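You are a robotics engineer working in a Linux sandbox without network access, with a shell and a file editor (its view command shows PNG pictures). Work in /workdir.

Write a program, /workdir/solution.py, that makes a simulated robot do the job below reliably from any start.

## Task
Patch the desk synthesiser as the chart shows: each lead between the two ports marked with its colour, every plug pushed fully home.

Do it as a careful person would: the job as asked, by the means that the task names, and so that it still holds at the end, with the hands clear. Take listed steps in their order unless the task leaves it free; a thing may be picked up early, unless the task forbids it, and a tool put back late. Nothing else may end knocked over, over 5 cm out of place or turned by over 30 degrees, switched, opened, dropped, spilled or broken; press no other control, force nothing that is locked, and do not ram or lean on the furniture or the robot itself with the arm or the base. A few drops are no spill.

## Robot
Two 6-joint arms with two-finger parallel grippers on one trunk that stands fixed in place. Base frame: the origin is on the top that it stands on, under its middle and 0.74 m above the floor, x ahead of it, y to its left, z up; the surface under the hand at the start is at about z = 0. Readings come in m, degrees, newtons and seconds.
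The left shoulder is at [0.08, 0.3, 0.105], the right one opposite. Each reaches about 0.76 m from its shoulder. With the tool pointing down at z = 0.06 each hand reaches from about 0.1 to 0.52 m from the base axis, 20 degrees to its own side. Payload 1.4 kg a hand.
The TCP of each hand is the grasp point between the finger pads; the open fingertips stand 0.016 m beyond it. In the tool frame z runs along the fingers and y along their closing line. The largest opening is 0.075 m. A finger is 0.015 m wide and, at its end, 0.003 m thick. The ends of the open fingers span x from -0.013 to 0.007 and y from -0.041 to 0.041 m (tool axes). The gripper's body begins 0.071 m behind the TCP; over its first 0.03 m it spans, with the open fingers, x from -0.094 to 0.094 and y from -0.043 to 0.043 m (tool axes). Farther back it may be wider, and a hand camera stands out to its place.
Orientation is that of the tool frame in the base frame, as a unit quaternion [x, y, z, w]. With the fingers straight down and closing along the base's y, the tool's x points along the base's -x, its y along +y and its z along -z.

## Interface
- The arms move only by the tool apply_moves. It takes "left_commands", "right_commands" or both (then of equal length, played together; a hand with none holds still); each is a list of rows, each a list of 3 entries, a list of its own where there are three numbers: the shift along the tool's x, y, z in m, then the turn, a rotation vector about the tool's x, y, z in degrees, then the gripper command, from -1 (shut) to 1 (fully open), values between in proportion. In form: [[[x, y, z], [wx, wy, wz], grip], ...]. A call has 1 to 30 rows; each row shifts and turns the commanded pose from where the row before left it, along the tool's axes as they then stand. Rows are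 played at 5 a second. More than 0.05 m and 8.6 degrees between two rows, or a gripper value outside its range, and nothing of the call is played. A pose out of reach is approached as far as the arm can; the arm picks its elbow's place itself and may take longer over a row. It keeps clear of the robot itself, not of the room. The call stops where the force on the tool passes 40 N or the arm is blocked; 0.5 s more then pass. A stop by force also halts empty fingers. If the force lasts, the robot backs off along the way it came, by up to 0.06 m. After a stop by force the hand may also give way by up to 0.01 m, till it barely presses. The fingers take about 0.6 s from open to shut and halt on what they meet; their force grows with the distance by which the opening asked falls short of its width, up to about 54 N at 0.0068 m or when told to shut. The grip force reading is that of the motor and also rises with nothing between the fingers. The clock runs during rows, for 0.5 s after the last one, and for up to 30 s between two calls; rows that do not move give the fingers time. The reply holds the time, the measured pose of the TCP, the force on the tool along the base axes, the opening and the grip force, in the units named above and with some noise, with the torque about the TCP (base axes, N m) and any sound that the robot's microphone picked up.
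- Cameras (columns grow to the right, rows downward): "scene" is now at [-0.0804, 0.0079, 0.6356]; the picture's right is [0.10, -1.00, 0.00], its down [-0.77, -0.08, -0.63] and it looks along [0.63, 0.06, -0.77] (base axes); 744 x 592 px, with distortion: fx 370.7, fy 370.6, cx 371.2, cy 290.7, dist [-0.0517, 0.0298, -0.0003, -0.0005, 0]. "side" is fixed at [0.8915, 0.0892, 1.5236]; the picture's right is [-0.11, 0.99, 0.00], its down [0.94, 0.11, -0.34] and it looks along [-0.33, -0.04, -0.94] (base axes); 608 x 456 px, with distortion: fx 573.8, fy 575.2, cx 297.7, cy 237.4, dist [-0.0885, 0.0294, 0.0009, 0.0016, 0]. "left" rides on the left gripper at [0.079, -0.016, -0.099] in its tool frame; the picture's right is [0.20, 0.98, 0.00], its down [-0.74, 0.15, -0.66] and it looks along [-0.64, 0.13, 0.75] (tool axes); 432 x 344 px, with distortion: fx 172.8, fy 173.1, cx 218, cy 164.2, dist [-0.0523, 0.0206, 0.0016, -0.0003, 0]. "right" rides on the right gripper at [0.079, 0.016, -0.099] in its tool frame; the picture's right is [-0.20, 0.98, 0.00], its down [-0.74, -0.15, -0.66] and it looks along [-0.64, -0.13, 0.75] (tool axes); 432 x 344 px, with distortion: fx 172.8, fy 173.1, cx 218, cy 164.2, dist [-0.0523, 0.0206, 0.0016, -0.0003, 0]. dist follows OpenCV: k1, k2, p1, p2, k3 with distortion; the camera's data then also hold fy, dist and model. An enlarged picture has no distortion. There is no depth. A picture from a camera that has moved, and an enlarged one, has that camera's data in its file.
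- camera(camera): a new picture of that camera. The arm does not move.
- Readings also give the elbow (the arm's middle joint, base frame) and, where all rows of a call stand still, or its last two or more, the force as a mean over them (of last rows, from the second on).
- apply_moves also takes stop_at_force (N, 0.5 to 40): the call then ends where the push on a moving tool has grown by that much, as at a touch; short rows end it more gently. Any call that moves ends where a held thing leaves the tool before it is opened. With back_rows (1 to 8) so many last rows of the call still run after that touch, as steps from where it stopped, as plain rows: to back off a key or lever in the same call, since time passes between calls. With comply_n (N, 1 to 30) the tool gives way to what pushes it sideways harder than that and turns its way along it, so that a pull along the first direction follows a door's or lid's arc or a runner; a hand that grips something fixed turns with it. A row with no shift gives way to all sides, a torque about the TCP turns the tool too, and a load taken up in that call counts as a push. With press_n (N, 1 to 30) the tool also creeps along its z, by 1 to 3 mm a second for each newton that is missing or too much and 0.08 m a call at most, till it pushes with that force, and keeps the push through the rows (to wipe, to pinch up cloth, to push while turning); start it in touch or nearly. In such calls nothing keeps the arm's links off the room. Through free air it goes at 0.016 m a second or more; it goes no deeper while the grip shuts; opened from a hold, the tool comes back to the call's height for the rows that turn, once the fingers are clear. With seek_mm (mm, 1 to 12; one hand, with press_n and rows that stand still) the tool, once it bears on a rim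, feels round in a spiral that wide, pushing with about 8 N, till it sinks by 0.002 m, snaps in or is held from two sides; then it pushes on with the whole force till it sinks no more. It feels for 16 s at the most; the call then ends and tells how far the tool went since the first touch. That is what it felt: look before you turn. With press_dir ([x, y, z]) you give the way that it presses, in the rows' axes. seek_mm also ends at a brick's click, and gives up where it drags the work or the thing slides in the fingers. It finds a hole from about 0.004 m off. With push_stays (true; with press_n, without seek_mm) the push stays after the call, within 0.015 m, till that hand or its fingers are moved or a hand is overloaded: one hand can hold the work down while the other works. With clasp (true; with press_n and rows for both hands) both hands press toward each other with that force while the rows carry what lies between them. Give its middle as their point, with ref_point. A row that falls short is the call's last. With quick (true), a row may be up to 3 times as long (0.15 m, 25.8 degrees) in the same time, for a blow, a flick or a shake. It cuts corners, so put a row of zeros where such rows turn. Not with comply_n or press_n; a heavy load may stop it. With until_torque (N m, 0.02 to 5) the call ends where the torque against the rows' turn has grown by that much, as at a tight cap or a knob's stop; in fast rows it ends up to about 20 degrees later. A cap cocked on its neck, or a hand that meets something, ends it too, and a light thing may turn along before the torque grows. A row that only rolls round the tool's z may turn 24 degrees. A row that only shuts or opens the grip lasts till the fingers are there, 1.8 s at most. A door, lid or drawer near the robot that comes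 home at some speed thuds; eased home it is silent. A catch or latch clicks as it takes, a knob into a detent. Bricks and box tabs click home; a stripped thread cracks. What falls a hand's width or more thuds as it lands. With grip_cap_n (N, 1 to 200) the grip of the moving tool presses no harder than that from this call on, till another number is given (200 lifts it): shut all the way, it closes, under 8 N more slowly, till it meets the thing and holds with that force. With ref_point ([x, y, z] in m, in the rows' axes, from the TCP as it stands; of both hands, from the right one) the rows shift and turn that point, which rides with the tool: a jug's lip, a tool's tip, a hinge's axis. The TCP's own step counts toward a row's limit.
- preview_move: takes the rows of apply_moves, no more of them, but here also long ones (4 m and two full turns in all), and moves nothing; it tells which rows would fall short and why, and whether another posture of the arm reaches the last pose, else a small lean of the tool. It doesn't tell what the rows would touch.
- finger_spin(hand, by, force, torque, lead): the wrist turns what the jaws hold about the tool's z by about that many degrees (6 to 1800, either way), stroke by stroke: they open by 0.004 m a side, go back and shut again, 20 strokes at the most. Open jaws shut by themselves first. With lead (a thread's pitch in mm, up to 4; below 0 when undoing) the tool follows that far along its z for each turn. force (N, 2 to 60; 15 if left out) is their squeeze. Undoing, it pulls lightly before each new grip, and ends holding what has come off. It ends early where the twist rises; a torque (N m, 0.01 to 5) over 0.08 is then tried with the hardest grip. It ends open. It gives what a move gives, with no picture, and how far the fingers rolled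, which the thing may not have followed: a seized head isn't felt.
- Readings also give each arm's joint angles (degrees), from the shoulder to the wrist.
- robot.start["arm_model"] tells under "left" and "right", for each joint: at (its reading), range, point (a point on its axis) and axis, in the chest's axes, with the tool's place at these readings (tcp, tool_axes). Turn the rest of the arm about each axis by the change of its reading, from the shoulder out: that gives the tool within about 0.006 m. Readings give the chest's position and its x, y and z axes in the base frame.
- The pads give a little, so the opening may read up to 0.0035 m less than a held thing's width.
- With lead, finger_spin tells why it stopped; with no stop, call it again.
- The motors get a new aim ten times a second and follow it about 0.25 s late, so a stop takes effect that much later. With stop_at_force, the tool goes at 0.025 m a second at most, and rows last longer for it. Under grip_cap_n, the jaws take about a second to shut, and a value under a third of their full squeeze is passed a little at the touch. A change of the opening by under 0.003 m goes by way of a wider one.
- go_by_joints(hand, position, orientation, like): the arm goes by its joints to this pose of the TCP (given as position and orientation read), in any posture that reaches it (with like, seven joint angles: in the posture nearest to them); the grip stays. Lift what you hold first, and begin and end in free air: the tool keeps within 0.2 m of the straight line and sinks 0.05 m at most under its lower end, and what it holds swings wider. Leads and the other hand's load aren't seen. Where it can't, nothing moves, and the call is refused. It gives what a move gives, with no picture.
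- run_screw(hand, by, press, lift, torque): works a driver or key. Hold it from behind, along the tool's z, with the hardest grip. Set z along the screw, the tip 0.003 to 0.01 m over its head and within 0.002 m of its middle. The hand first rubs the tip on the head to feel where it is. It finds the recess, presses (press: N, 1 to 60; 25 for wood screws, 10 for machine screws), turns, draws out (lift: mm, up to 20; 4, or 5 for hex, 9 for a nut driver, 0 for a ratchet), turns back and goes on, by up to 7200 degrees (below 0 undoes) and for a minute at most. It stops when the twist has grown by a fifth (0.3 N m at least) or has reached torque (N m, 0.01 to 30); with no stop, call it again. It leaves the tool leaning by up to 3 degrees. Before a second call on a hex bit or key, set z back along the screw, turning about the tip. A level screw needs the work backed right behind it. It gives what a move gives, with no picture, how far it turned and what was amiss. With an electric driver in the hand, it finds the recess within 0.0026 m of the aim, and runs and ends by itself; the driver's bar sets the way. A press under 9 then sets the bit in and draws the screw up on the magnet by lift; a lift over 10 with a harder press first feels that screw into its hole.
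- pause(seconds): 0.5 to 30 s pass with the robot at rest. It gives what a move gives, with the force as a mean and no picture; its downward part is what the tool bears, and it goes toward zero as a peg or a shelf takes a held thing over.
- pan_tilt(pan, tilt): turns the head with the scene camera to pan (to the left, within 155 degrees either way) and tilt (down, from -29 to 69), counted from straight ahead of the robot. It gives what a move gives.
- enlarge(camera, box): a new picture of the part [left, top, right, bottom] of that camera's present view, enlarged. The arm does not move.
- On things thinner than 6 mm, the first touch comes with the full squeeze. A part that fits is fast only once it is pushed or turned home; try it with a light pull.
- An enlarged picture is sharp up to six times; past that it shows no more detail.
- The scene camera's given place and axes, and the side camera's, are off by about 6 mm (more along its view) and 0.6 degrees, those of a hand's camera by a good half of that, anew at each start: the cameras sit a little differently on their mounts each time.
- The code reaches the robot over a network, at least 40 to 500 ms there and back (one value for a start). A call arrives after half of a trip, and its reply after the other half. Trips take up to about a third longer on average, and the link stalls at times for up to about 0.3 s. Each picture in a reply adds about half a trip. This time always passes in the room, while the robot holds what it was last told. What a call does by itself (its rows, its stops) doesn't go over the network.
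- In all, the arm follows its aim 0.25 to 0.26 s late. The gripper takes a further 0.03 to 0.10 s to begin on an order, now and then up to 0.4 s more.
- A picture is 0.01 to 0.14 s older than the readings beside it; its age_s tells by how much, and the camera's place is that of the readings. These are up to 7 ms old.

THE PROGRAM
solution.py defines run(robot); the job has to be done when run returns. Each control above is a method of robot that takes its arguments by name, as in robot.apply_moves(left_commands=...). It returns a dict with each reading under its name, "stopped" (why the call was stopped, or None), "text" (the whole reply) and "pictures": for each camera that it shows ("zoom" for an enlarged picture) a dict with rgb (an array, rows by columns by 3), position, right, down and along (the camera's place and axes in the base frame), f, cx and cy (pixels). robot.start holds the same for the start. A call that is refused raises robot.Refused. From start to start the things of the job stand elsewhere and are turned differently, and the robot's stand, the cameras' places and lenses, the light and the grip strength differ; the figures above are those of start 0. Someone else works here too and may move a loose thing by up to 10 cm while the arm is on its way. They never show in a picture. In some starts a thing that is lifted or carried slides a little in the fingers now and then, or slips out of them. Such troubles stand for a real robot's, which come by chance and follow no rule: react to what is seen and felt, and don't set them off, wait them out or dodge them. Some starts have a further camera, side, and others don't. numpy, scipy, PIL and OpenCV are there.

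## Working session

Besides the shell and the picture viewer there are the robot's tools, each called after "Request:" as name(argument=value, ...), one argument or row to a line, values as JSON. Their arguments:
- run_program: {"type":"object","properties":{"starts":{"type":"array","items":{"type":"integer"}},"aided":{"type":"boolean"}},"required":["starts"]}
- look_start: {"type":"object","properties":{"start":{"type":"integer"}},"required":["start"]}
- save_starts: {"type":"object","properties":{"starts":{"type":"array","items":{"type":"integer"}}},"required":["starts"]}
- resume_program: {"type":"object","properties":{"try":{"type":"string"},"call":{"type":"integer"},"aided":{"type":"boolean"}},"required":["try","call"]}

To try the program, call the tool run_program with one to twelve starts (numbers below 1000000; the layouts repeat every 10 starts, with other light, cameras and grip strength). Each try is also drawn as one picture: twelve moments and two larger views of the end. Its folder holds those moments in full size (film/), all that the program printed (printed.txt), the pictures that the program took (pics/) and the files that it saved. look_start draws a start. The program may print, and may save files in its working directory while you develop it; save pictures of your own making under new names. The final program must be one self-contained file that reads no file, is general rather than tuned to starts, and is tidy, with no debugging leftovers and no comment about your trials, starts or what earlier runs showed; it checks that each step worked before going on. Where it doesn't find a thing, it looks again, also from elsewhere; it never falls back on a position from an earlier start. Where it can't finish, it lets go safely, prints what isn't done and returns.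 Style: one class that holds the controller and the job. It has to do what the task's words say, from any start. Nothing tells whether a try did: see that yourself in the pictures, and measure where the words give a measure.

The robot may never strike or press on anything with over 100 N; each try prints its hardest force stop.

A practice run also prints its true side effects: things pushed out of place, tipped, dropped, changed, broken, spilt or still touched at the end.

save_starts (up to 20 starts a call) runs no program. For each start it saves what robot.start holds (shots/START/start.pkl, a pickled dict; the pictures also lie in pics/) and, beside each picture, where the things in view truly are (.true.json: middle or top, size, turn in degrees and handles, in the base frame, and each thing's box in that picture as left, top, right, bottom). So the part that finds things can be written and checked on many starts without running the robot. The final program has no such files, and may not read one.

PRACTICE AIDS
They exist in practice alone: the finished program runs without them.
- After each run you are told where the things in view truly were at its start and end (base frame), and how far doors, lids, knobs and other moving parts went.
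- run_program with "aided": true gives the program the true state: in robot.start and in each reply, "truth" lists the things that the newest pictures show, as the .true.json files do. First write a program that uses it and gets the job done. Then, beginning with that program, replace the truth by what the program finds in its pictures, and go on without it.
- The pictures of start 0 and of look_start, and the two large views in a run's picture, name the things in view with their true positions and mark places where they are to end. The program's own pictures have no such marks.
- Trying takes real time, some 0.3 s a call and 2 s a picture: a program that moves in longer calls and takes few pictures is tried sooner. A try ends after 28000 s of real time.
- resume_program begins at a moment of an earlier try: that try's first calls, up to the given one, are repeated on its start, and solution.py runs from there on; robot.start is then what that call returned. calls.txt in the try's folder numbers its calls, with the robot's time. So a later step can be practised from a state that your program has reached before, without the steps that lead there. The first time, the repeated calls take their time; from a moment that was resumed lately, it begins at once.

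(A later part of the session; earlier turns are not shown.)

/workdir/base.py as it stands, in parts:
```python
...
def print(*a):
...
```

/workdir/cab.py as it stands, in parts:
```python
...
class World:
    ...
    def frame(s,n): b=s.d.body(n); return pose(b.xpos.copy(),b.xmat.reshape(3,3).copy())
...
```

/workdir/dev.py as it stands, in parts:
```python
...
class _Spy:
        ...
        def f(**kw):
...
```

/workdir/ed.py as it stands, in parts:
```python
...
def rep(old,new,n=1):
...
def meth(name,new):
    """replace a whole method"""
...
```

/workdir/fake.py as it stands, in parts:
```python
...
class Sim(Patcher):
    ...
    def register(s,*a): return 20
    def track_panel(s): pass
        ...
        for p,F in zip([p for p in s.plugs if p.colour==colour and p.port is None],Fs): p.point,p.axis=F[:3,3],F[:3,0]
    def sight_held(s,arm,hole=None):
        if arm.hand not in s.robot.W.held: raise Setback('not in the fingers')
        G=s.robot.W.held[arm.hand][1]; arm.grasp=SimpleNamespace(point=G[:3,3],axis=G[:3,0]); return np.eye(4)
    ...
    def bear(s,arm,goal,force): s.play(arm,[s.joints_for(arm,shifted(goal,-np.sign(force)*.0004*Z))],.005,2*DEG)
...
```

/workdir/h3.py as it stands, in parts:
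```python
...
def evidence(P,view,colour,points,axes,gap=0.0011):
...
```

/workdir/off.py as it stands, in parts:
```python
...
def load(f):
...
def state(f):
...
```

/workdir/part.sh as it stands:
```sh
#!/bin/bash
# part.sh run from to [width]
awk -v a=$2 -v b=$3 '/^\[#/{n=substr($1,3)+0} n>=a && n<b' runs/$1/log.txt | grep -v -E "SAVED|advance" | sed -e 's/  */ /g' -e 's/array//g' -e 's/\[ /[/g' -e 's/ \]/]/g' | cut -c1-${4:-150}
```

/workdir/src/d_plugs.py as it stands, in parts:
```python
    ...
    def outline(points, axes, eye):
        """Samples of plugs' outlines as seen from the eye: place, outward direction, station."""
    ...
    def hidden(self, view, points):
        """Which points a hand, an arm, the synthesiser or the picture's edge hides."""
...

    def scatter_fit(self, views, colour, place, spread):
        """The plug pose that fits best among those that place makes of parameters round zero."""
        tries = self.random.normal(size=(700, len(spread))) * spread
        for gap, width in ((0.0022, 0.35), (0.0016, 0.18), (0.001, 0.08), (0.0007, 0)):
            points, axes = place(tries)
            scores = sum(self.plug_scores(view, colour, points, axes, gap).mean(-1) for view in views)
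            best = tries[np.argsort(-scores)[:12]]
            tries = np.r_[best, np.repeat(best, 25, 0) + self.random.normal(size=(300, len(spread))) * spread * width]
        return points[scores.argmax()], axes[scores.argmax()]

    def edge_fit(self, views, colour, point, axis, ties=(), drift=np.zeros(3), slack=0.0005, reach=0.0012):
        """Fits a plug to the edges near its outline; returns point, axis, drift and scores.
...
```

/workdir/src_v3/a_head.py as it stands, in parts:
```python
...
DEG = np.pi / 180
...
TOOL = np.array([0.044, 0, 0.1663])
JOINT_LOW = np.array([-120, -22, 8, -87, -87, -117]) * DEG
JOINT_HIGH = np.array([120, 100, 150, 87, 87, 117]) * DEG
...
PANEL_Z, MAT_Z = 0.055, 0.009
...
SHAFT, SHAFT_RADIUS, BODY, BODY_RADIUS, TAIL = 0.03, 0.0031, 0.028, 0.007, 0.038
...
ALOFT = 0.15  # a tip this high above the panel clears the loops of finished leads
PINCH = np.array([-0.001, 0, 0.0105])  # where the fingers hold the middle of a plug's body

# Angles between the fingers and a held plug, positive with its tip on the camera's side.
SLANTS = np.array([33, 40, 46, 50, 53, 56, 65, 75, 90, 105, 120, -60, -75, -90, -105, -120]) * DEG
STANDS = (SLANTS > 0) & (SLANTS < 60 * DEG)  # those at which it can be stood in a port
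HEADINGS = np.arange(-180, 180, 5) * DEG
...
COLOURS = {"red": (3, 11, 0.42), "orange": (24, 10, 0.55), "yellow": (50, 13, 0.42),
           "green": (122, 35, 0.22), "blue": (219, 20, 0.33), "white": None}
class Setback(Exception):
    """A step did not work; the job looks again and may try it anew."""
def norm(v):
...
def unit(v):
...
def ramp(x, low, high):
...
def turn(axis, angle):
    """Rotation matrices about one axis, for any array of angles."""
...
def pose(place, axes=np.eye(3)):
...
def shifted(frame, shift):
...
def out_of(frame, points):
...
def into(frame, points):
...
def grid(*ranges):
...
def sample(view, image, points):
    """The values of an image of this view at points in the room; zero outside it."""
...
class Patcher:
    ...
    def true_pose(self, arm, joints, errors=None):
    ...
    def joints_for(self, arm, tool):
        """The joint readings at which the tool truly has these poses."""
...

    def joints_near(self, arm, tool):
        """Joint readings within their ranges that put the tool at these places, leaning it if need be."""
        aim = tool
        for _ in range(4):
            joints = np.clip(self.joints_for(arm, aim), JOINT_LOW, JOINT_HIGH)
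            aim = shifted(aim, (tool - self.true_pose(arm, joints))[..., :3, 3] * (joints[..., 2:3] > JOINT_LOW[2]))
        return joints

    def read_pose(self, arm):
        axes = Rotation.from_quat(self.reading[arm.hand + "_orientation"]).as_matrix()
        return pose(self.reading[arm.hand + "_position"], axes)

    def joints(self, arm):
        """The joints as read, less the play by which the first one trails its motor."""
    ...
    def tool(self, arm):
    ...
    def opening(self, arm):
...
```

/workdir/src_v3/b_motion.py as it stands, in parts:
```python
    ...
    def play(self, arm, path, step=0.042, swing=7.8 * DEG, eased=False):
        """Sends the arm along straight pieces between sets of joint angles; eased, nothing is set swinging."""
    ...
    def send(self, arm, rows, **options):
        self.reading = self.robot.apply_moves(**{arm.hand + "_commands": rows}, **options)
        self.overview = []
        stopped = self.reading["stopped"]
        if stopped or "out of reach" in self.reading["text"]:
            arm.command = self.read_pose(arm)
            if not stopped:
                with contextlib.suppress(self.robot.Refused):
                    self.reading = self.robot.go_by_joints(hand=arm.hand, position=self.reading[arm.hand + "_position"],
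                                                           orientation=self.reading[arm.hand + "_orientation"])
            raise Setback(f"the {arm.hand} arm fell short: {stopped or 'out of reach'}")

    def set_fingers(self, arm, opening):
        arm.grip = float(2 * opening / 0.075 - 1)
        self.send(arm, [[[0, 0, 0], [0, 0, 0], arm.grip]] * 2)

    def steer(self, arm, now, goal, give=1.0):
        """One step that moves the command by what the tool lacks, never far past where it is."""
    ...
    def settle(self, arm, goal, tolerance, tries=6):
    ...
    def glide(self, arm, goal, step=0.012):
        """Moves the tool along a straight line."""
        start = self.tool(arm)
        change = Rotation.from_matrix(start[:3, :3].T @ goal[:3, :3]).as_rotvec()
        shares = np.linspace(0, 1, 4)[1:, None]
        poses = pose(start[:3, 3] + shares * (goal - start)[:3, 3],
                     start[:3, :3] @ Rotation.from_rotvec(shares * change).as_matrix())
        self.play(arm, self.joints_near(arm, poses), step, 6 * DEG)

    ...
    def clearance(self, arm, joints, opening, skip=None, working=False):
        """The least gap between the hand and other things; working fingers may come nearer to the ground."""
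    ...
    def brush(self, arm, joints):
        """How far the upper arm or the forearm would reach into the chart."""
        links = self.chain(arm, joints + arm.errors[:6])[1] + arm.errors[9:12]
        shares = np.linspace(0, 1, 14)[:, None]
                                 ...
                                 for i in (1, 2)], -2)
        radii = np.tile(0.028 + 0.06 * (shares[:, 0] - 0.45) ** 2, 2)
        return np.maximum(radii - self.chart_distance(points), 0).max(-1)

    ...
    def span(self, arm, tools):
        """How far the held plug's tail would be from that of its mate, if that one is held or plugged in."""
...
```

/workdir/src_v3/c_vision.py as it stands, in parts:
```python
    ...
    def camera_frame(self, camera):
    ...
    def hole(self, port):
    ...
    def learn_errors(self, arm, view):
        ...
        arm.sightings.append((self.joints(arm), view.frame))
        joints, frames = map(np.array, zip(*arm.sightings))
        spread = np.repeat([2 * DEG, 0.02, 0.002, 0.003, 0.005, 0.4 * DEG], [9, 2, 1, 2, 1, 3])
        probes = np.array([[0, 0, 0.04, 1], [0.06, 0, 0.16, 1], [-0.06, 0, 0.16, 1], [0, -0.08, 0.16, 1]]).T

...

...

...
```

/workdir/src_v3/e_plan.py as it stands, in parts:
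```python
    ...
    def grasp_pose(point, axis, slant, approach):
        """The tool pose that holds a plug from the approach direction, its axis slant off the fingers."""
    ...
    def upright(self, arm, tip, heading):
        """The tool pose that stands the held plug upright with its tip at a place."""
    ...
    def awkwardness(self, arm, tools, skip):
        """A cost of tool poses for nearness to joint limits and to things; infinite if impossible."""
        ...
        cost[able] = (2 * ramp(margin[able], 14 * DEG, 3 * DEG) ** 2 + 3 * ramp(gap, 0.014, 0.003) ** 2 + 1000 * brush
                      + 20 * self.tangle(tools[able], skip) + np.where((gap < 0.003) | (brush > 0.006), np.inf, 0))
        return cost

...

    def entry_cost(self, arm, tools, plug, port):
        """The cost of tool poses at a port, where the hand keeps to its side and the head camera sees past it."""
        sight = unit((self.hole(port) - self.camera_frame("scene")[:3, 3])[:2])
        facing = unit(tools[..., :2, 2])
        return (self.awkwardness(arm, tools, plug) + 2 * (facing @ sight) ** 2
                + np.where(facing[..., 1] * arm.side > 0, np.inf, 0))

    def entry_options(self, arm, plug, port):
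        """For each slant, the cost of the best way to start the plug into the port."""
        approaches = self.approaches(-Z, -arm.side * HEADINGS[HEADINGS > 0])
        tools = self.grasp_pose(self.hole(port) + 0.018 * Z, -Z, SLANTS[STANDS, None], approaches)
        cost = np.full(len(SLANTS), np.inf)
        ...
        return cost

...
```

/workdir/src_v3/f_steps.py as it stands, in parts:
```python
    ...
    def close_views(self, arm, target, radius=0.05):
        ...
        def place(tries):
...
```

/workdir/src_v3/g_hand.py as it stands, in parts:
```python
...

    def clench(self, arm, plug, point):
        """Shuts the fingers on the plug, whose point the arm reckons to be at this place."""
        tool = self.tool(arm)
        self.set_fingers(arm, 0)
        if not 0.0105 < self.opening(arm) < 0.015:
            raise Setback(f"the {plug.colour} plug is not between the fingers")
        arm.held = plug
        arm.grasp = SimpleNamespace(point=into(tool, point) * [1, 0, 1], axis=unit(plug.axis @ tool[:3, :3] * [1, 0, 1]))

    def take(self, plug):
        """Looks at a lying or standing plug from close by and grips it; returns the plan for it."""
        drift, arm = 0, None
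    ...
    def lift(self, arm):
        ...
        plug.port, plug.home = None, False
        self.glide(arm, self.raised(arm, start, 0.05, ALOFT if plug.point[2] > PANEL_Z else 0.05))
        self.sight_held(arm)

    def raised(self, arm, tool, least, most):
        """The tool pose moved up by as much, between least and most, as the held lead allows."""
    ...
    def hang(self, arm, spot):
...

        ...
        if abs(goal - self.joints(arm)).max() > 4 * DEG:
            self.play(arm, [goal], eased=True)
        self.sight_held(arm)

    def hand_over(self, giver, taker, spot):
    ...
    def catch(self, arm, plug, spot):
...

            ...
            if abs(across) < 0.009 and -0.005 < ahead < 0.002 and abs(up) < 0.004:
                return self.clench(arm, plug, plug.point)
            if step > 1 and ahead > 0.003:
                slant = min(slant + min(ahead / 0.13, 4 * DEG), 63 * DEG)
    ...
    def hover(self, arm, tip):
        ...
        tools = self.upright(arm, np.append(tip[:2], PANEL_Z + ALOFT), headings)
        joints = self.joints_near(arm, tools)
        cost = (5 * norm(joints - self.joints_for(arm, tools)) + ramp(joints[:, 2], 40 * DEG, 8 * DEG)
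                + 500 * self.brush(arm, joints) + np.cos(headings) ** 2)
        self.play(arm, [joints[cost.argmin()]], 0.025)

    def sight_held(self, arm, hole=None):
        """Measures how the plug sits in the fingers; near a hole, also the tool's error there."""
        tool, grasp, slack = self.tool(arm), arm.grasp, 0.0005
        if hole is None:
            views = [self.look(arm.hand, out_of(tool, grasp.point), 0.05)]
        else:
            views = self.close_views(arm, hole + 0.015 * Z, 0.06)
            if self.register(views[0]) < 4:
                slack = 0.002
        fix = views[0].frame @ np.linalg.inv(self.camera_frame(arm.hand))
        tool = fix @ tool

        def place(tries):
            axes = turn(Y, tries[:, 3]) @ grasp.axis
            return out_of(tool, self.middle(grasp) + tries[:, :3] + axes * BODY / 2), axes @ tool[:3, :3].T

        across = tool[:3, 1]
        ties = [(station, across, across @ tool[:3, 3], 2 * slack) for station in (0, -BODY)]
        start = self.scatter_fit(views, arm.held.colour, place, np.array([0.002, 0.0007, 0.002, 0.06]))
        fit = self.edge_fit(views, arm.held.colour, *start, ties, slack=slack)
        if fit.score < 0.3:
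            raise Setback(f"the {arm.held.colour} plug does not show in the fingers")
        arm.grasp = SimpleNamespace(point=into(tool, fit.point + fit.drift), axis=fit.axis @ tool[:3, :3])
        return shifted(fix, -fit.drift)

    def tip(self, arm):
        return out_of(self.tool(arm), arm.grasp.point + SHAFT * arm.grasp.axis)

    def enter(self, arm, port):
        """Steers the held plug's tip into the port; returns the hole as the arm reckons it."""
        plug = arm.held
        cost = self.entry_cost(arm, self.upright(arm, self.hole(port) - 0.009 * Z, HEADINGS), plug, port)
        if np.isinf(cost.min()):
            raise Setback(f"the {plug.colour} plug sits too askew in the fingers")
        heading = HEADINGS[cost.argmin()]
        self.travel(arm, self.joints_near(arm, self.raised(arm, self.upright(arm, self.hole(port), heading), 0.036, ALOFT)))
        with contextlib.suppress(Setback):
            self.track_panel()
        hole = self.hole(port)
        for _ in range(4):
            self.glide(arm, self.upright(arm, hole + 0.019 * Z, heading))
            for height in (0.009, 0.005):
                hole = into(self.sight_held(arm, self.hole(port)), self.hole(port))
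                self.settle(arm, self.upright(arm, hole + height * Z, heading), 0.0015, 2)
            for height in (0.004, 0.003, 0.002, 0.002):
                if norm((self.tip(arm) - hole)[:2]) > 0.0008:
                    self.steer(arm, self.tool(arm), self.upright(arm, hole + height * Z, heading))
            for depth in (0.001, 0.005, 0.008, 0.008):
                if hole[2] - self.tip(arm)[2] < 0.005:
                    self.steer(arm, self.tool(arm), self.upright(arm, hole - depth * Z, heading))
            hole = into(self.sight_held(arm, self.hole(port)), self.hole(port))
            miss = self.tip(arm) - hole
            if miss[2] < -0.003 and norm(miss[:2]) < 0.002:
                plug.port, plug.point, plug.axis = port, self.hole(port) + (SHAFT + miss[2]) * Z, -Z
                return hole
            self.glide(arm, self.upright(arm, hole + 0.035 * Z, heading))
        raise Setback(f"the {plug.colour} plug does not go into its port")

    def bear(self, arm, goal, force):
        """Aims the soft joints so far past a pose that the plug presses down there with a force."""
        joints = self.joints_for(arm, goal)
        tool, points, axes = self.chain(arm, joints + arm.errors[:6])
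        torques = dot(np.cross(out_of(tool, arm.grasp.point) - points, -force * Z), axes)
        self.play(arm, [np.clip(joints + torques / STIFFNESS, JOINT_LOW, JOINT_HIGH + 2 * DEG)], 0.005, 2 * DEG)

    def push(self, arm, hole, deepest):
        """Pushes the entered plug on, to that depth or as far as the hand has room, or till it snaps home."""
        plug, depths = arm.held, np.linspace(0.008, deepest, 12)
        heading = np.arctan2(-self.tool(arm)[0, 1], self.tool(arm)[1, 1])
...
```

View /workdir/tmp/o.png

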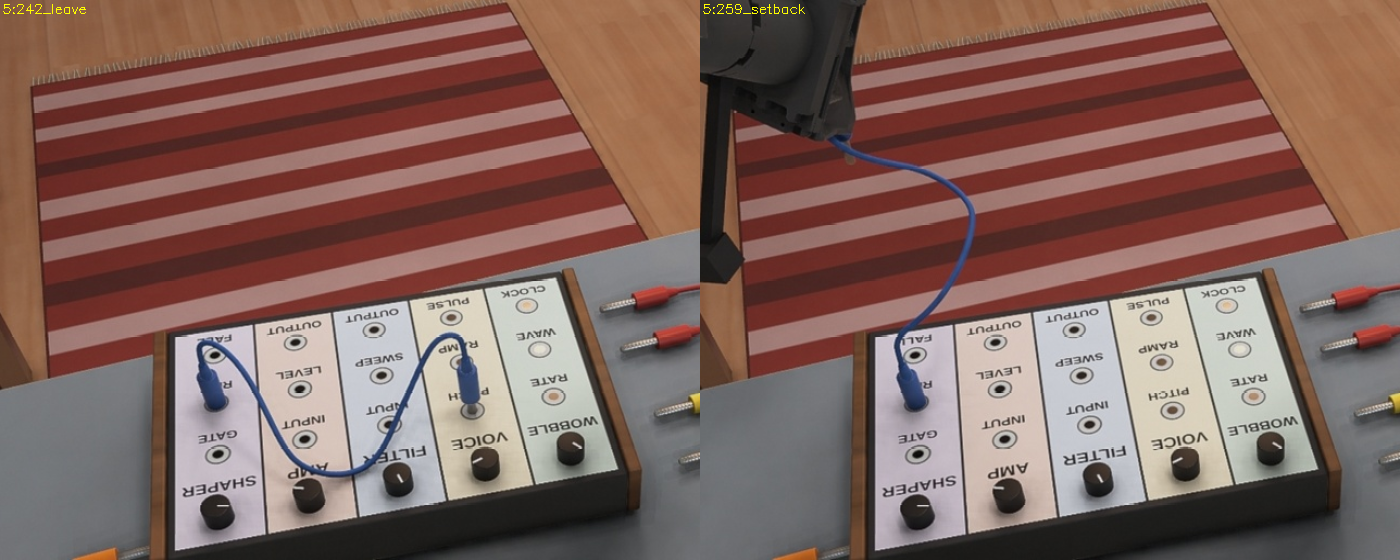

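```bash
cd /workdir && ./part.sh 027_start5 236 260 190 | grep -v -E "reg |steer" | head -22; cat > h9.py <<'E'
from off import *
P=state(sorted(glob.glob('runs/027_start5/state_25*.pkl'))[-1]); arm=P.arms['left']
kind,vs,args,truth,st=pickle.load(open(glob.glob('runs/027_start5/fits/0257*')[0],'rb')); f=args[-1][0]; T=P.tool(arm)
arm.grasp=SimpleNamespace(point=into(T,f.point),axis=f.axis@T[:3,:3])
cost=P.entry_cost(arm,P.upright(arm,P.hole(10)-.009*Z,HEADINGS),arm.held,10); h=HEADINGS[cost.argmin()]
g=P.raised(arm,P.upright(arm,P.hole(10),h),.036,ALOFT); q=P.joints_near(arm,g)
print(h/DEG,cost.min(),g[:3,3],P.joints_for(arm,g)/DEG,q/DEG,P.true_pose(arm,q)[:3,3],P.span(arm,P.true_pose(arm,q)))
E
python3 h9.py
```

```text
[#236 t401 r640] let_go right
 fingers 237 (0.024,) 0.0235 0.0
 travel 240 right [0. -12. 82. 70. 0. 0.] span 0.000 open 0.0235
 gauge 241 blue 3 False h 13.8 sc 0.37 [([0.436, -0.124, 0.073], 1)]
 plan blue@[0.4458 -0.1332 0.0688] ax [-0. -0. -1.] port 3 goal 10 -> left slant 40 angle -60 cost 0.1
[#243 t411 r652] take blue@[0.4458 -0.1332 0.0688] ax [-0. -0. -1.] port 3
 plan blue@[0.4458 -0.1332 0.0688] ax [-0. -0. -1.] port 3 goal 10 -> left slant 40 angle -60 cost 0.1
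 travel 244 left [-47. 45. 8. 83. -8. 11.] span 0.000 open 0.0265
 plan blue@[0.4458 -0.1332 0.0688] ax [-0. -0. -1.] port 3 goal 10 -> left slant 40 angle -60 cost 0.1
 fingers 251 (0,) 0.0123 60.4
 bear 252 -3 tip [446.2 -136.2 -12.9] F [-0.9, 2.0, -4.1]
 bear 253 -5 tip [447.2 -135.9 -9.2] F [0.9, -0.4, -4.3]
 bear 254 -7 tip [464.2 -158.2 33.3] F [0.4, -0.1, -2.3]
 fit [256] c [0.4246 -0.1104 0.1585] ax [-0.11 0.12 -0.99] tilt 9 dr [-0. -0. 0.] sc 0.57 0.83 [([0.409, -0.095, 0.146], 11)]
 held [-0.2 -0. 12.] slant 40.9 skew -0.2 q [-48. 49. 10. 85. -8. 10.]
[#256 t435 r687] insert left
 fit [257] c [0.4239 -0.1095 0.1591] ax [-0.14 0.17 -0.98] tilt 13 dr [-0. -0. 0.] sc 0.50 0.80 [([0.411, -0.097, 0.155], 9)]
 held [-0. -0.1 11.3] slant 44.4 skew -0.6 q [-48. 49. 10. 85. -8. 10.]
[#257 t435 r689] enter left 10
 TEXT 258 ['stopped in row 15 (left hand): the force on the tool passed its limit at 40 N (the readings are from after the stop); the commanded pose is now the measured one']
[#258 t441 r699] SETBACK the left arm fell short: stopped in row 15 (left hand): the force on the tool passed its limit at 40 N (the readings are from after the stop); the commanded pose is 
Traceback (most recent call last):
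-85.0 0.01987050637298632 [ 0.5066 -0.0158  0.2571] [-28.5923  47.6633   0.3196  97.5125 -35.5826  48.1507] [-28.5923  47.6633   8.      87.     -35.5826  48.1507] [ 0.5113 -0.0185  0.2115] 0.14726014391847814
```

```bash
cd /workdir && cat > p1.py <<'E'
from ed import *
rep("[-120, -22, 8, -87","[-120, -22, 20, -87")
rep("[2 * DEG, 0.02, 0.002,","[2 * DEG, 0.009, 0.002,")
rep("""PINCH = np.array([-0.001, 0, 0.0105])  # where the fingers hold the middle of a plug's body
""","""PINCH = np.array([-0.001, 0, 0.0105])  # where the fingers hold the middle of a plug's body
STEADY = 0.016  # this deep in a port, a plug stands by itself
BODY_SIDES, SHAFT_SIDES, SHOULDER, TIP = slice(0, 16), slice(16, 30), slice(34, 38), slice(42, None)  # of its outline
""")
meth("joints_near",'''
    def joints_near(self, arm, tool):
        """Joint readings for a pose as near to this one as reach, joint ranges and the chart allow."""
        leans = turn(unit(np.cross(tool[:3, 3] - arm.base, Z)), np.arange(0, 60, 2) * DEG)
        aims = pose(tool[:3, 3], leans @ tool[:3, :3])
        joints = self.joints_for(arm, aims)
        aim = aims[np.argmax((joints[:, 2] > JOINT_LOW[2] + 6 * DEG) & (joints[:, 3] < JOINT_HIGH[3]))]
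        for _ in range(4):
            joints = np.clip(self.joints_for(arm, aim), JOINT_LOW, JOINT_HIGH)
            aim = shifted(aim, (tool - self.true_pose(arm, joints))[:3, 3] * (joints[2] > JOINT_LOW[2]))
        swung = joints + np.arange(25)[:, None] * [arm.side * DEG, 0, 0, 0, 0, 0]
        return swung[np.argmax(self.brush(arm, swung) < 0.004)]
''')
rep("self.play(arm, self.joints_near(arm, poses), step, 6 * DEG)","self.play(arm, [self.joints_near(arm, each) for each in poses], step, 6 * DEG)")
rep("shares = np.linspace(0, 1, 4)[1:, None]","shares = np.linspace(0, 1, 6)[1:, None]")
rep("np.tile(0.028 + 0.06 *","np.tile(0.035 + 0.04 *")
rep("""        joints = self.joints_near(arm, tools)
        cost = (5 * norm(joints - self.joints_for(arm, tools)) + ramp(joints[:, 2], 40 * DEG, 8 * DEG)
                + 500 * self.brush(arm, joints) + np.cos(headings) ** 2)
""","""        joints = np.array([self.joints_near(arm, tool) for tool in tools])
        cost = norm(np.swapaxes(self.true_pose(arm, joints) - tools, 1, 2)) @ [1, 1, 1, 50] + 2 * np.cos(headings) ** 2
""")
rep("""            raise Setback(f"the {arm.hand} arm fell short: {stopped or 'out of reach'}")
""","""            raise Setback(f"the {arm.hand} arm fell short: {stopped or 'out of reach'}")
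        for each in self.arms.values():
            if each.held and self.opening(each) < 0.009:
                raise Setback(f"the {each.held.colour} plug has slipped from the {each.hand} hand")
""")
rep("(gap < 0.003) | (brush > 0.006)","(gap < 0.003) | (brush > 0.002)")
rep('''    def scatter_fit(''','''    def held_scores(self, view, colour, points, axes, gap=0.0011):
        """How well supposed plugs show by what stands out of the fingers: an even shaft, its tip and its shoulder."""
        places, outward, _ = self.outline(points, axes, view.frame[:3, 3])
        layers = self.layers(view, colour, 0.4 * gap * view.f / norm(points[0] - view.frame[:3, 3]))
        inner, outer = (sample(view, layers, places + side * gap * outward) for side in (-1, 1))
        edges = 1 - 1 / (1 + (norm((inner - outer)[..., :3]) / 0.06) ** 2)
        coloured = edges * (inner[..., 3] if COLOURS[colour] else 0.5 + 0.5 * inner[..., 3])
        metal = edges - 0.8 * coloured if COLOURS[colour] else edges
        shaft = inner[:, SHAFT_SIDES, :3].reshape(len(points), -1, 2, 3)
        sides = metal[:, SHAFT_SIDES].reshape(shaft.shape[:3]) / (1 + (norm(shaft - np.median(shaft, 1)[:, None]) / 0.1) ** 2)
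        tip = edges[:, TIP] / (1 + (norm(inner[:, TIP, :3] - shaft[:, -1:].mean(2)) / 0.15) ** 2)
        return sides.prod(2).mean(1) * (1 + tip.mean(1) + coloured[:, SHOULDER].mean(1)) / 2 + 0.3 * coloured[:, BODY_SIDES].mean(1)

    def scatter_fit(''')
meth("entry_cost",'''
    def entry_cost(self, arm, tools, plug, port):
        """The cost of tool poses with the plug steady in a port, where the head camera has to see past the hand."""
        sight = unit((self.hole(port) - self.camera_frame("scene")[:3, 3])[:2])
        facing = unit(tools[..., :2, 2])
        cost = (self.awkwardness(arm, tools, plug) + 2 * (facing @ sight) ** 2
                + np.where((facing[..., 1] * arm.side > 0) | (abs(facing @ sight) > 0.6), np.inf, 0))
        if port == plug.goal:
            cost += np.minimum(self.awkwardness(arm, shifted(tools, (STEADY - SHAFT) * Z), plug) / 2, 2.5)
        return cost
''')
rep("self.grasp_pose(self.hole(port) + 0.018 * Z, -Z","self.grasp_pose(self.hole(port) + (SHAFT - STEADY) * Z, -Z")
rep("self.hole(port) - 0.009 * Z, HEADINGS","self.hole(port) - STEADY * Z, HEADINGS",2)
meth("clench",'''
    def clench(self, arm, plug, point):
        """Shuts the fingers on the plug, whose point the arm reckons to be at this place."""
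        tool = self.tool(arm)
        self.set_fingers(arm, 0)
        if not 0.0105 < self.opening(arm) < 0.015:
            raise Setback(f"the {plug.colour} plug is not between the fingers")
        axis = unit(plug.axis @ tool[:3, :3] * [1, 0, 1])
        arm.held = plug
        arm.grasp = SimpleNamespace(point=into(tool, point) * [1, 0, 1], axis=axis, first_axis=axis, evidence={}, tries=0)
''')
rep("""ALOFT if plug.point[2] > PANEL_Z else 0.05))
        self.sight_held(arm)
""","""ALOFT if plug.point[2] > PANEL_Z else 0.05))
""")
rep("""eased=True)
        self.sight_held(arm)
""","""eased=True)
""")
rep("""                return self.clench(arm, plug, plug.point)
""","""                plug.axis = fit.axis
                return self.clench(arm, plug, plug.point)
""")
meth("sight_held",'''
    def sight_held(self, arm, hole=None):
        """Measures how the plug sits in the fingers; returns where the arm would reckon a hole near it to be."""
        grasp, middle = arm.grasp, out_of(self.tool(arm), PINCH)
        views = self.close_views(arm, [middle, self.tip(arm) if hole is None else hole], 0.045)
        exact = hole is not None and self.register(views[0]) >= 4
        fix = views[0].frame @ np.linalg.inv(self.camera_frame(arm.hand))
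        tool = fix @ self.tool(arm)
        point, axis = self.likeliest_hold(arm, tool, views, exact)
        across, depth = tool[:3, 1], np.cross(tool[:3, 1], axis)
        ties = ([(station, across, across @ tool[:3, 3], 0.001) for station in (0, -BODY)]
                + [(station, depth, depth @ point, 0.0005) for station in (0, SHAFT)])
        fit = self.edge_fit(views[:1 + exact], arm.held.colour, point, axis, ties, reach=0.0008)
        grasp.point, grasp.axis = into(tool, fit.point + fit.drift), fit.axis @ tool[:3, :3]
        grasp.shown = self.held_scores(views[0], arm.held.colour, (fit.point + fit.drift)[None], fit.axis[None])[0] > 0.22
        return None if hole is None else into(fix, hole + fit.drift)

    def likeliest_hold(self, arm, tool, views, exact):
        """The pose of the held plug that these views and, less so, the earlier ones speak for most."""
        grasp = arm.grasp
        along, aside, lean = np.moveaxis(grid(np.arange(-10, 11) / 1000, np.arange(-18, 19) / 1000, np.arange(-21, 22, 3) * DEG), -1, 0)
        axes = unit(turn(Y, lean) @ grasp.first_axis + grasp.axis * Y)
        points = (PINCH + grasp.point * Y + (along[..., None] + (BODY + SHAFT) / 2) * grasp.first_axis
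                  + aside[..., None] * np.cross(Y, grasp.first_axis) - SHAFT / 2 * axes)
        slid = norm(points - BODY / 2 * axes - PINCH)
        able = slid < 0.011
        doubt = 0.1 * (slid[able] / 0.008) ** 2 + 0.1 * (lean[able] / 0.2) ** 2
        points, axes = out_of(tool, points[able]), axes[able] @ tool[:3, :3].T
        shaft = out_of(tool, grasp.point + np.linspace(0.003, 0.02, 5)[:, None] * grasp.axis)
        for view in views:
            scores = np.zeros(able.shape)
            scores[able] = self.held_scores(view, arm.held.colour, points, axes)
            if view.camera == "scene" and not exact:
                scores = maximum_filter(scores, (7, 7, 1))
            share = 1 - self.hidden(view, shaft).mean()
            grasp.evidence[view.camera] = grasp.evidence.get(view.camera, 0) * (1 - 0.55 * share) + share * scores[able]
        best = np.argmax(sum(grasp.evidence.values()) - doubt)
        return points[best], axes[best]
''')
meth("enter",'''
    def enter(self, arm, port):
        """Steers the held plug's tip into the port; returns the hole as the arm reckons it."""
        plug = arm.held
        cost = self.entry_cost(arm, self.upright(arm, self.hole(port) - STEADY * Z, HEADINGS), plug, port)
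        if np.isinf(cost.min()):
            raise Setback(f"the {plug.colour} plug sits too askew in the fingers")
        heading = HEADINGS[cost.argmin()]
        self.glide(arm, self.raised(arm, self.upright(arm, self.hole(port), heading), 0.045, ALOFT), 0.02)
        with contextlib.suppress(Setback):
            self.track_panel()
        hole = self.hole(port)
        self.glide(arm, self.upright(arm, hole + 0.019 * Z, heading))
        hole = self.sight_held(arm, self.hole(port))
        for _ in range(5):
            self.settle(arm, self.upright(arm, hole + 0.008 * Z, heading), 0.003, 3)
            hole = self.sight_held(arm, self.hole(port))
            if any(self.dip(arm, hole, heading) for _ in range(2)):
                hole = self.sight_held(arm, self.hole(port))
                miss = self.tip(arm) - hole
                if arm.grasp.shown and miss[2] < -0.003 and norm(miss[:2]) < 0.0035:
                    plug.port, plug.point, plug.axis = port, self.hole(port) + (SHAFT + miss[2]) * Z, -Z
                    return hole
                self.glide(arm, self.upright(arm, hole + 0.019 * Z, heading))
        raise Setback(f"the {plug.colour} plug does not go into its port")

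    def dip(self, arm, hole, heading):
        """Brings the tip just over the hole and lowers it; lifts it again unless it sinks in."""
        for height in (0.005, 0.003, 0.002, 0.002, 0.002, 0.002, 0.002):
            miss = self.tip(arm) - hole
            if norm(miss[:2]) < 0.001 and miss[2] < 0.0035:
                break
            self.steer(arm, self.tool(arm), self.upright(arm, hole + height * Z, heading))
        for depth in (0.001, 0.004, 0.008, 0.008):
            self.steer(arm, self.tool(arm), self.upright(arm, hole - depth * Z, heading))
            miss = self.tip(arm) - hole
            if miss[2] < -0.0055:
                return True
            if norm(miss[:2]) > 0.0022 and miss[2] > -0.002:
                break
        self.bear(arm, self.upright(arm, hole + 0.004 * Z, heading), -1.5)
        return False
''')
meth("push",'''
    def push(self, arm, hole):
        """Pushes the entered plug on: in its own port till it snaps home, if the hand has room, else till it is steady."""
        plug = arm.held
        depths = np.linspace(STEADY, SHAFT if plug.port == plug.goal else 0.02, 8)
        heading = np.arctan2(-self.tool(arm)[0, 1], self.tool(arm)[1, 1])
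        joints = self.joints_for(arm, self.upright(arm, hole - depths[:, None] * Z, heading))
        deepest = depths[np.argmax(np.r_[self.clearance(arm, joints, 0.014, plug, working=True)[1:] < 0.002, True])]
        for force in (1, 2, 3.5, 5, 7, 9, 11, 13, 15, 17, 19, 22):
            depth = hole[2] - self.tip(arm)[2]
            if plug.home or depth + 0.002 > deepest < SHAFT:
                break
            self.bear(arm, self.upright(arm, hole - min(depth + 0.002, deepest) * Z, heading), force)
            plug.home = "snap" in self.reading["text"]
        plug.point = self.hole(plug.port) + (0 if plug.home else max(SHAFT - depth, 0)) * Z
        self.bear(arm, self.tool(arm), 0)
''')
meth("seat","")
E
python3 p1.py; cat fake.py | head -80; for s in 2 7 9 11; do grep -A12 "push" runs/027_start$s/log.txt | grep -E "bear|snap" | head -11 | sed -e 's/  */ /g' | cut -c1-70; done | head -36
```

```text
"""my own stand-in robot on the rough cable model; sight is replaced by the model's state"""
from cab import *
import sys,traceback
class Refused(Exception): pass
class Bot:
    Refused=Refused
    def __init__(s,P): s.P=P; s.t=0; s.n=0; s.T={h:P.read_pose(a) for h,a in P.arms.items()}; s.open={'left':.03,'right':.03}; s.ims=[]; s.worst={}; s.film=0; s.last=0
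    def world(s,leads):
        s.W=World(s.P,leads); s.W.open=s.open
        for h in s.T: s.W.place(h,s.T[h])
    def read(s,text=''):
        r=dict(time=s.t,stopped=None,text=text)
        for h,T in s.T.items():
            r[h+'_position']=T[:3,3]; r[h+'_orientation']=Rotation.from_matrix(T[:3,:3]).as_quat(); r[h+'_gripper_width']=s.open[h]-.0013*(h in s.W.held)
        return r
    def shot(s,label): s.ims.append(s.W.draw(430,label+' %.0f'%s.t,yr=s.yr))
    def pause(s,seconds): s.W.wait(seconds); s.t+=seconds; return s.read()
    def apply_moves(s,**k):
        h=next(x for x in HANDS if x+'_commands' in k); W=s.W; s.n+=1; P=s.P; arm=P.arms[h]
        for sh,rv,g in k[h+'_commands']:
            assert norm(sh)<=.05 and norm(rv)<=8.6,(sh,rv)
            s.T[h]=s.T[h]@twist(np.r_[sh,np.array(rv)*DEG]); want=(g+1)*.0375
            if h in W.held and want>.015:
                n=W.held.pop(h)[0]; F=W.frame(n)
                if not (F[2,0]<-.95 and F[2,3]<PANEL_Z+SHAFT-.003): W.fix(n,False)
            if h not in W.held:
                if want<.014<s.open[h]:
                    for n in [c+e for c in W.names for e in '01']:
                        F=W.frame(n); d=into(s.T[h],F[:3,3]-.014*F[:3,0])-PINCH
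                        if norm(d*[1,.4,1])<.008:
                            W.grab(h,shifted(s.T[h],d[1]*s.T[h][:3,1]),n); want=.014
                s.open[h]=want
            W.move(h,s.T[h],.2); s.t+=.2
            q=P.solve(arm,s.T[h]); P.reading=s.read()
            for key,v in (('limit',min((q-JOINT_LOW).min(),(JOINT_HIGH-q).min())/DEG),('gap',1000*P.clearance(arm,q,s.open[h],arm.held,True)),('hands',1000*s.apart()),('brush',-1000*P.brush(arm,q)),('pull',-s.pull())):
                s.worst[key]=min(s.worst.get(key,999),round(float(v),1))
            if s.film and s.t-s.last>s.film: s.last=s.t; s.shot('')
        W.wait(.8); s.t+=.8
        snap=h in W.held and W.frame(W.held[h][0])[2,0]<-.95 and W.frame(W.held[h][0])[2,3]<PANEL_Z+.0008
        return s.read('snap'*bool(snap))
    def pull(s):
        mujoco.mj_rnePostConstraint(s.W.m,s.W.d); return max(norm(s.W.d.body(n+'s10').cfrc_int[3:]) for n in s.W.names)
    def apart(s):
        P=s.P; B=[]
        for h,a in P.arms.items():
            b=P.hand_balls(a,s.open[h],False); L=P.chain(a,P.solve(a,s.T[h]))[1]
            B.append(np.r_[np.c_[out_of(s.T[h],b[:,:3]),b[:,3]],np.c_[np.r_[np.linspace(L[2],L[3],8),np.linspace(L[3],L[4],3)],np.full(11,.04)]])
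        return (cdist(B[0][:,:3],B[1][:,:3])-B[0][:,3:]-B[1][:,3]).min()
class Sim(Patcher):
    def true_fit(s,colour,near):
        F=min((s.robot.W.frame(colour[0]+e) for e in '01'),key=lambda F:norm(F[:3,3]-near))
        return SimpleNamespace(point=F[:3,3],axis=F[:3,0],drift=0*X,score=.7*(norm(F[:3,3]-near)<.06))
    def look(s,camera,*a): s.robot.pause(.5); return SimpleNamespace(frame=s.camera_frame(camera))
    def register(s,*a): return 20
    def track_panel(s): pass
    def refit(s,views,plug): return s.true_fit(plug.colour,plug.point)
    def spot_hanging(s,views,colour,point,steps):
        f=s.true_fit(colour,point)
        if s.loud: print('    hanging',(1000*(f.point-point)).round(),f.axis.round(2))
        return f
    def survey(s,colour,thorough=True):
        Fs=[s.robot.W.frame(colour[0]+e) for e in '01' if not s.robot.W.d.eq_active[s.robot.W.m.equality('w'+colour[0]+e).id]]
        for p,F in zip([p for p in s.plugs if p.colour==colour and p.port is None],Fs): p.point,p.axis=F[:3,3],F[:3,0]
    def sight_held(s,arm,hole=None):
        if arm.hand not in s.robot.W.held: raise Setback('not in the fingers')
        G=s.robot.W.held[arm.hand][1]; arm.grasp=SimpleNamespace(point=G[:3,3],axis=G[:3,0]); return np.eye(4)
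    def gauge(s,plug): return s.true_fit(plug.colour,plug.point).point[2]-PANEL_Z,.6
    def bear(s,arm,goal,force): s.play(arm,[s.joints_for(arm,shifted(goal,-np.sign(force)*.0004*Z))],.005,2*DEG)
    def note(s,setback):
        print('SETBACK',setback); s.robot.shot('setback'); s.fails-=1
        if s.fails<0: raise RuntimeError
def watch(name,pic=True):
    f=getattr(Sim,name)
    def g(s,*a,**k):
        r=f(s,*a,**k); b=s.robot; arm=a[0] if a and hasattr(a[0],'hand') else getattr(r,'arm',None)
        if s.loud or b.worst.get('pull',0)<-1 or b.worst.get('hands',99)<10 or b.worst.get('brush',0)<-6 or b.worst.get('limit',9)<-1:
            print('  %-7s'%name,arm and arm.hand[0],a[1] if name=='enter' else '','t%.0f'%b.t,arm and arm.held and 'slant %.0f'%(s.slant(arm)/DEG),arm and (s.joints(arm)/DEG).round().astype(int),' '.join('%s %.1f'%x for x in b.worst.items()))
        b.worst={}
        if pic: b.shot(name)
        return r
 bear 115 1 tip [443.9 121. -10.5] F [1.7, 0.4, 2.9]
 bear 116 2 tip [443.3 120.5 -13.4] F [-2.3, 0.1, 1.3]
 bear 117 3.5 tip [443.3 121.2 -15.5] F [0.8, -1.0, 2.2]
 bear 118 5 tip [443.3 121.4 -18.6] F [0.5, -0.3, 3.7]
 bear 119 7 tip [442.9 121.5 -21.4] F [1.2, 0.3, 10.0]
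 bear 120 9 tip [443. 122.8 -22.5] F [-0.8, 0.6, 11.0]
 bear 121 11 tip [442.3 122.4 -29.7] F [-0.7, -1.2, 7.5]
 TEXT 122 ['heard: snap']
 bear 122 13 tip [441.6 122.3 -33.6] F [0.9, 0.5, 14.4]
 bear 123 0 tip [444. 121.7 -30.3] F [-0.8, 1.0, 0.3]
 bear 148 1 tip [397.9 -52.6 -10. ] F [-1.5, -0.7, -0.3]
 bear 127 1 tip [447.5 130. -8.6] F [1.6, -1.3, 2.5]
 bear 128 2 tip [447.4 129.9 -10.6] F [1.7, -0.6, 2.3]
 bear 129 3.5 tip [447.2 129.7 -11.9] F [0.9, -0.5, 4.0]
 bear 130 5 tip [447.1 130.1 -17.7] F [-2.8, -2.0, 1.1]
 bear 131 7 tip [447.3 131.1 -20.6] F [0.9, 0.0, 7.5]
 bear 132 9 tip [447.3 132.3 -22.3] F [-0.2, 0.2, 10.4]
 bear 133 11 tip [447.4 133.4 -26.4] F [0.3, -1.5, 9.3]
 TEXT 134 ['heard: snap']
 bear 134 13 tip [446.6 133.5 -33.7] F [1.9, -0.3, 12.5]
 bear 135 0 tip [447.3 129. -29.8] F [2.8, -0.8, 2.5]
 bear 184 1 tip [445.3 -42.8 -9.5] F [0.4, 0.3, 2.1]
 bear 116 1 tip [459.9 126.7 -9.8] F [-1.4, -2.6, 0.2]
 bear 117 2 tip [459.8 127.5 -10.7] F [-0.6, -0.8, 2.7]
 bear 118 3.5 tip [460.5 128.7 -11.8] F [-2.4, -0.9, 2.4]
 bear 119 5 tip [459.8 128.4 -16.3] F [-3.5, -2.5, 2.2]
 bear 120 7 tip [460.1 129. -20.4] F [-1.3, -0.6, 6.3]
 bear 121 9 tip [460. 129.8 -23.4] F [2.1, -0.1, 8.9]
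 bear 122 11 tip [459.2 130.3 -28.7] F [0.9, -0.2, 8.4]
 TEXT 123 ['heard: snap']
 bear 123 13 tip [459.1 131.2 -33.6] F [0.6, -0.8, 12.1]
 bear 124 0 tip [460. 126.8 -30. ] F [-0.5, -1.4, -0.5]
 bear 167 1 tip [412.9 -45.4 -10.1] F [-2.5, -1.2, 0.2]
 bear 108 1 tip [408. -22.6 -8.8] F [-2.9, -1.3, -1.7]
 bear 109 2 tip [408.9 -23.1 -10.5] F [-1.0, -1.0, 1.5]
 bear 110 3.5 tip [407.6 -22.1 -11.8] F [1.2, 0.3, 4.5]
```

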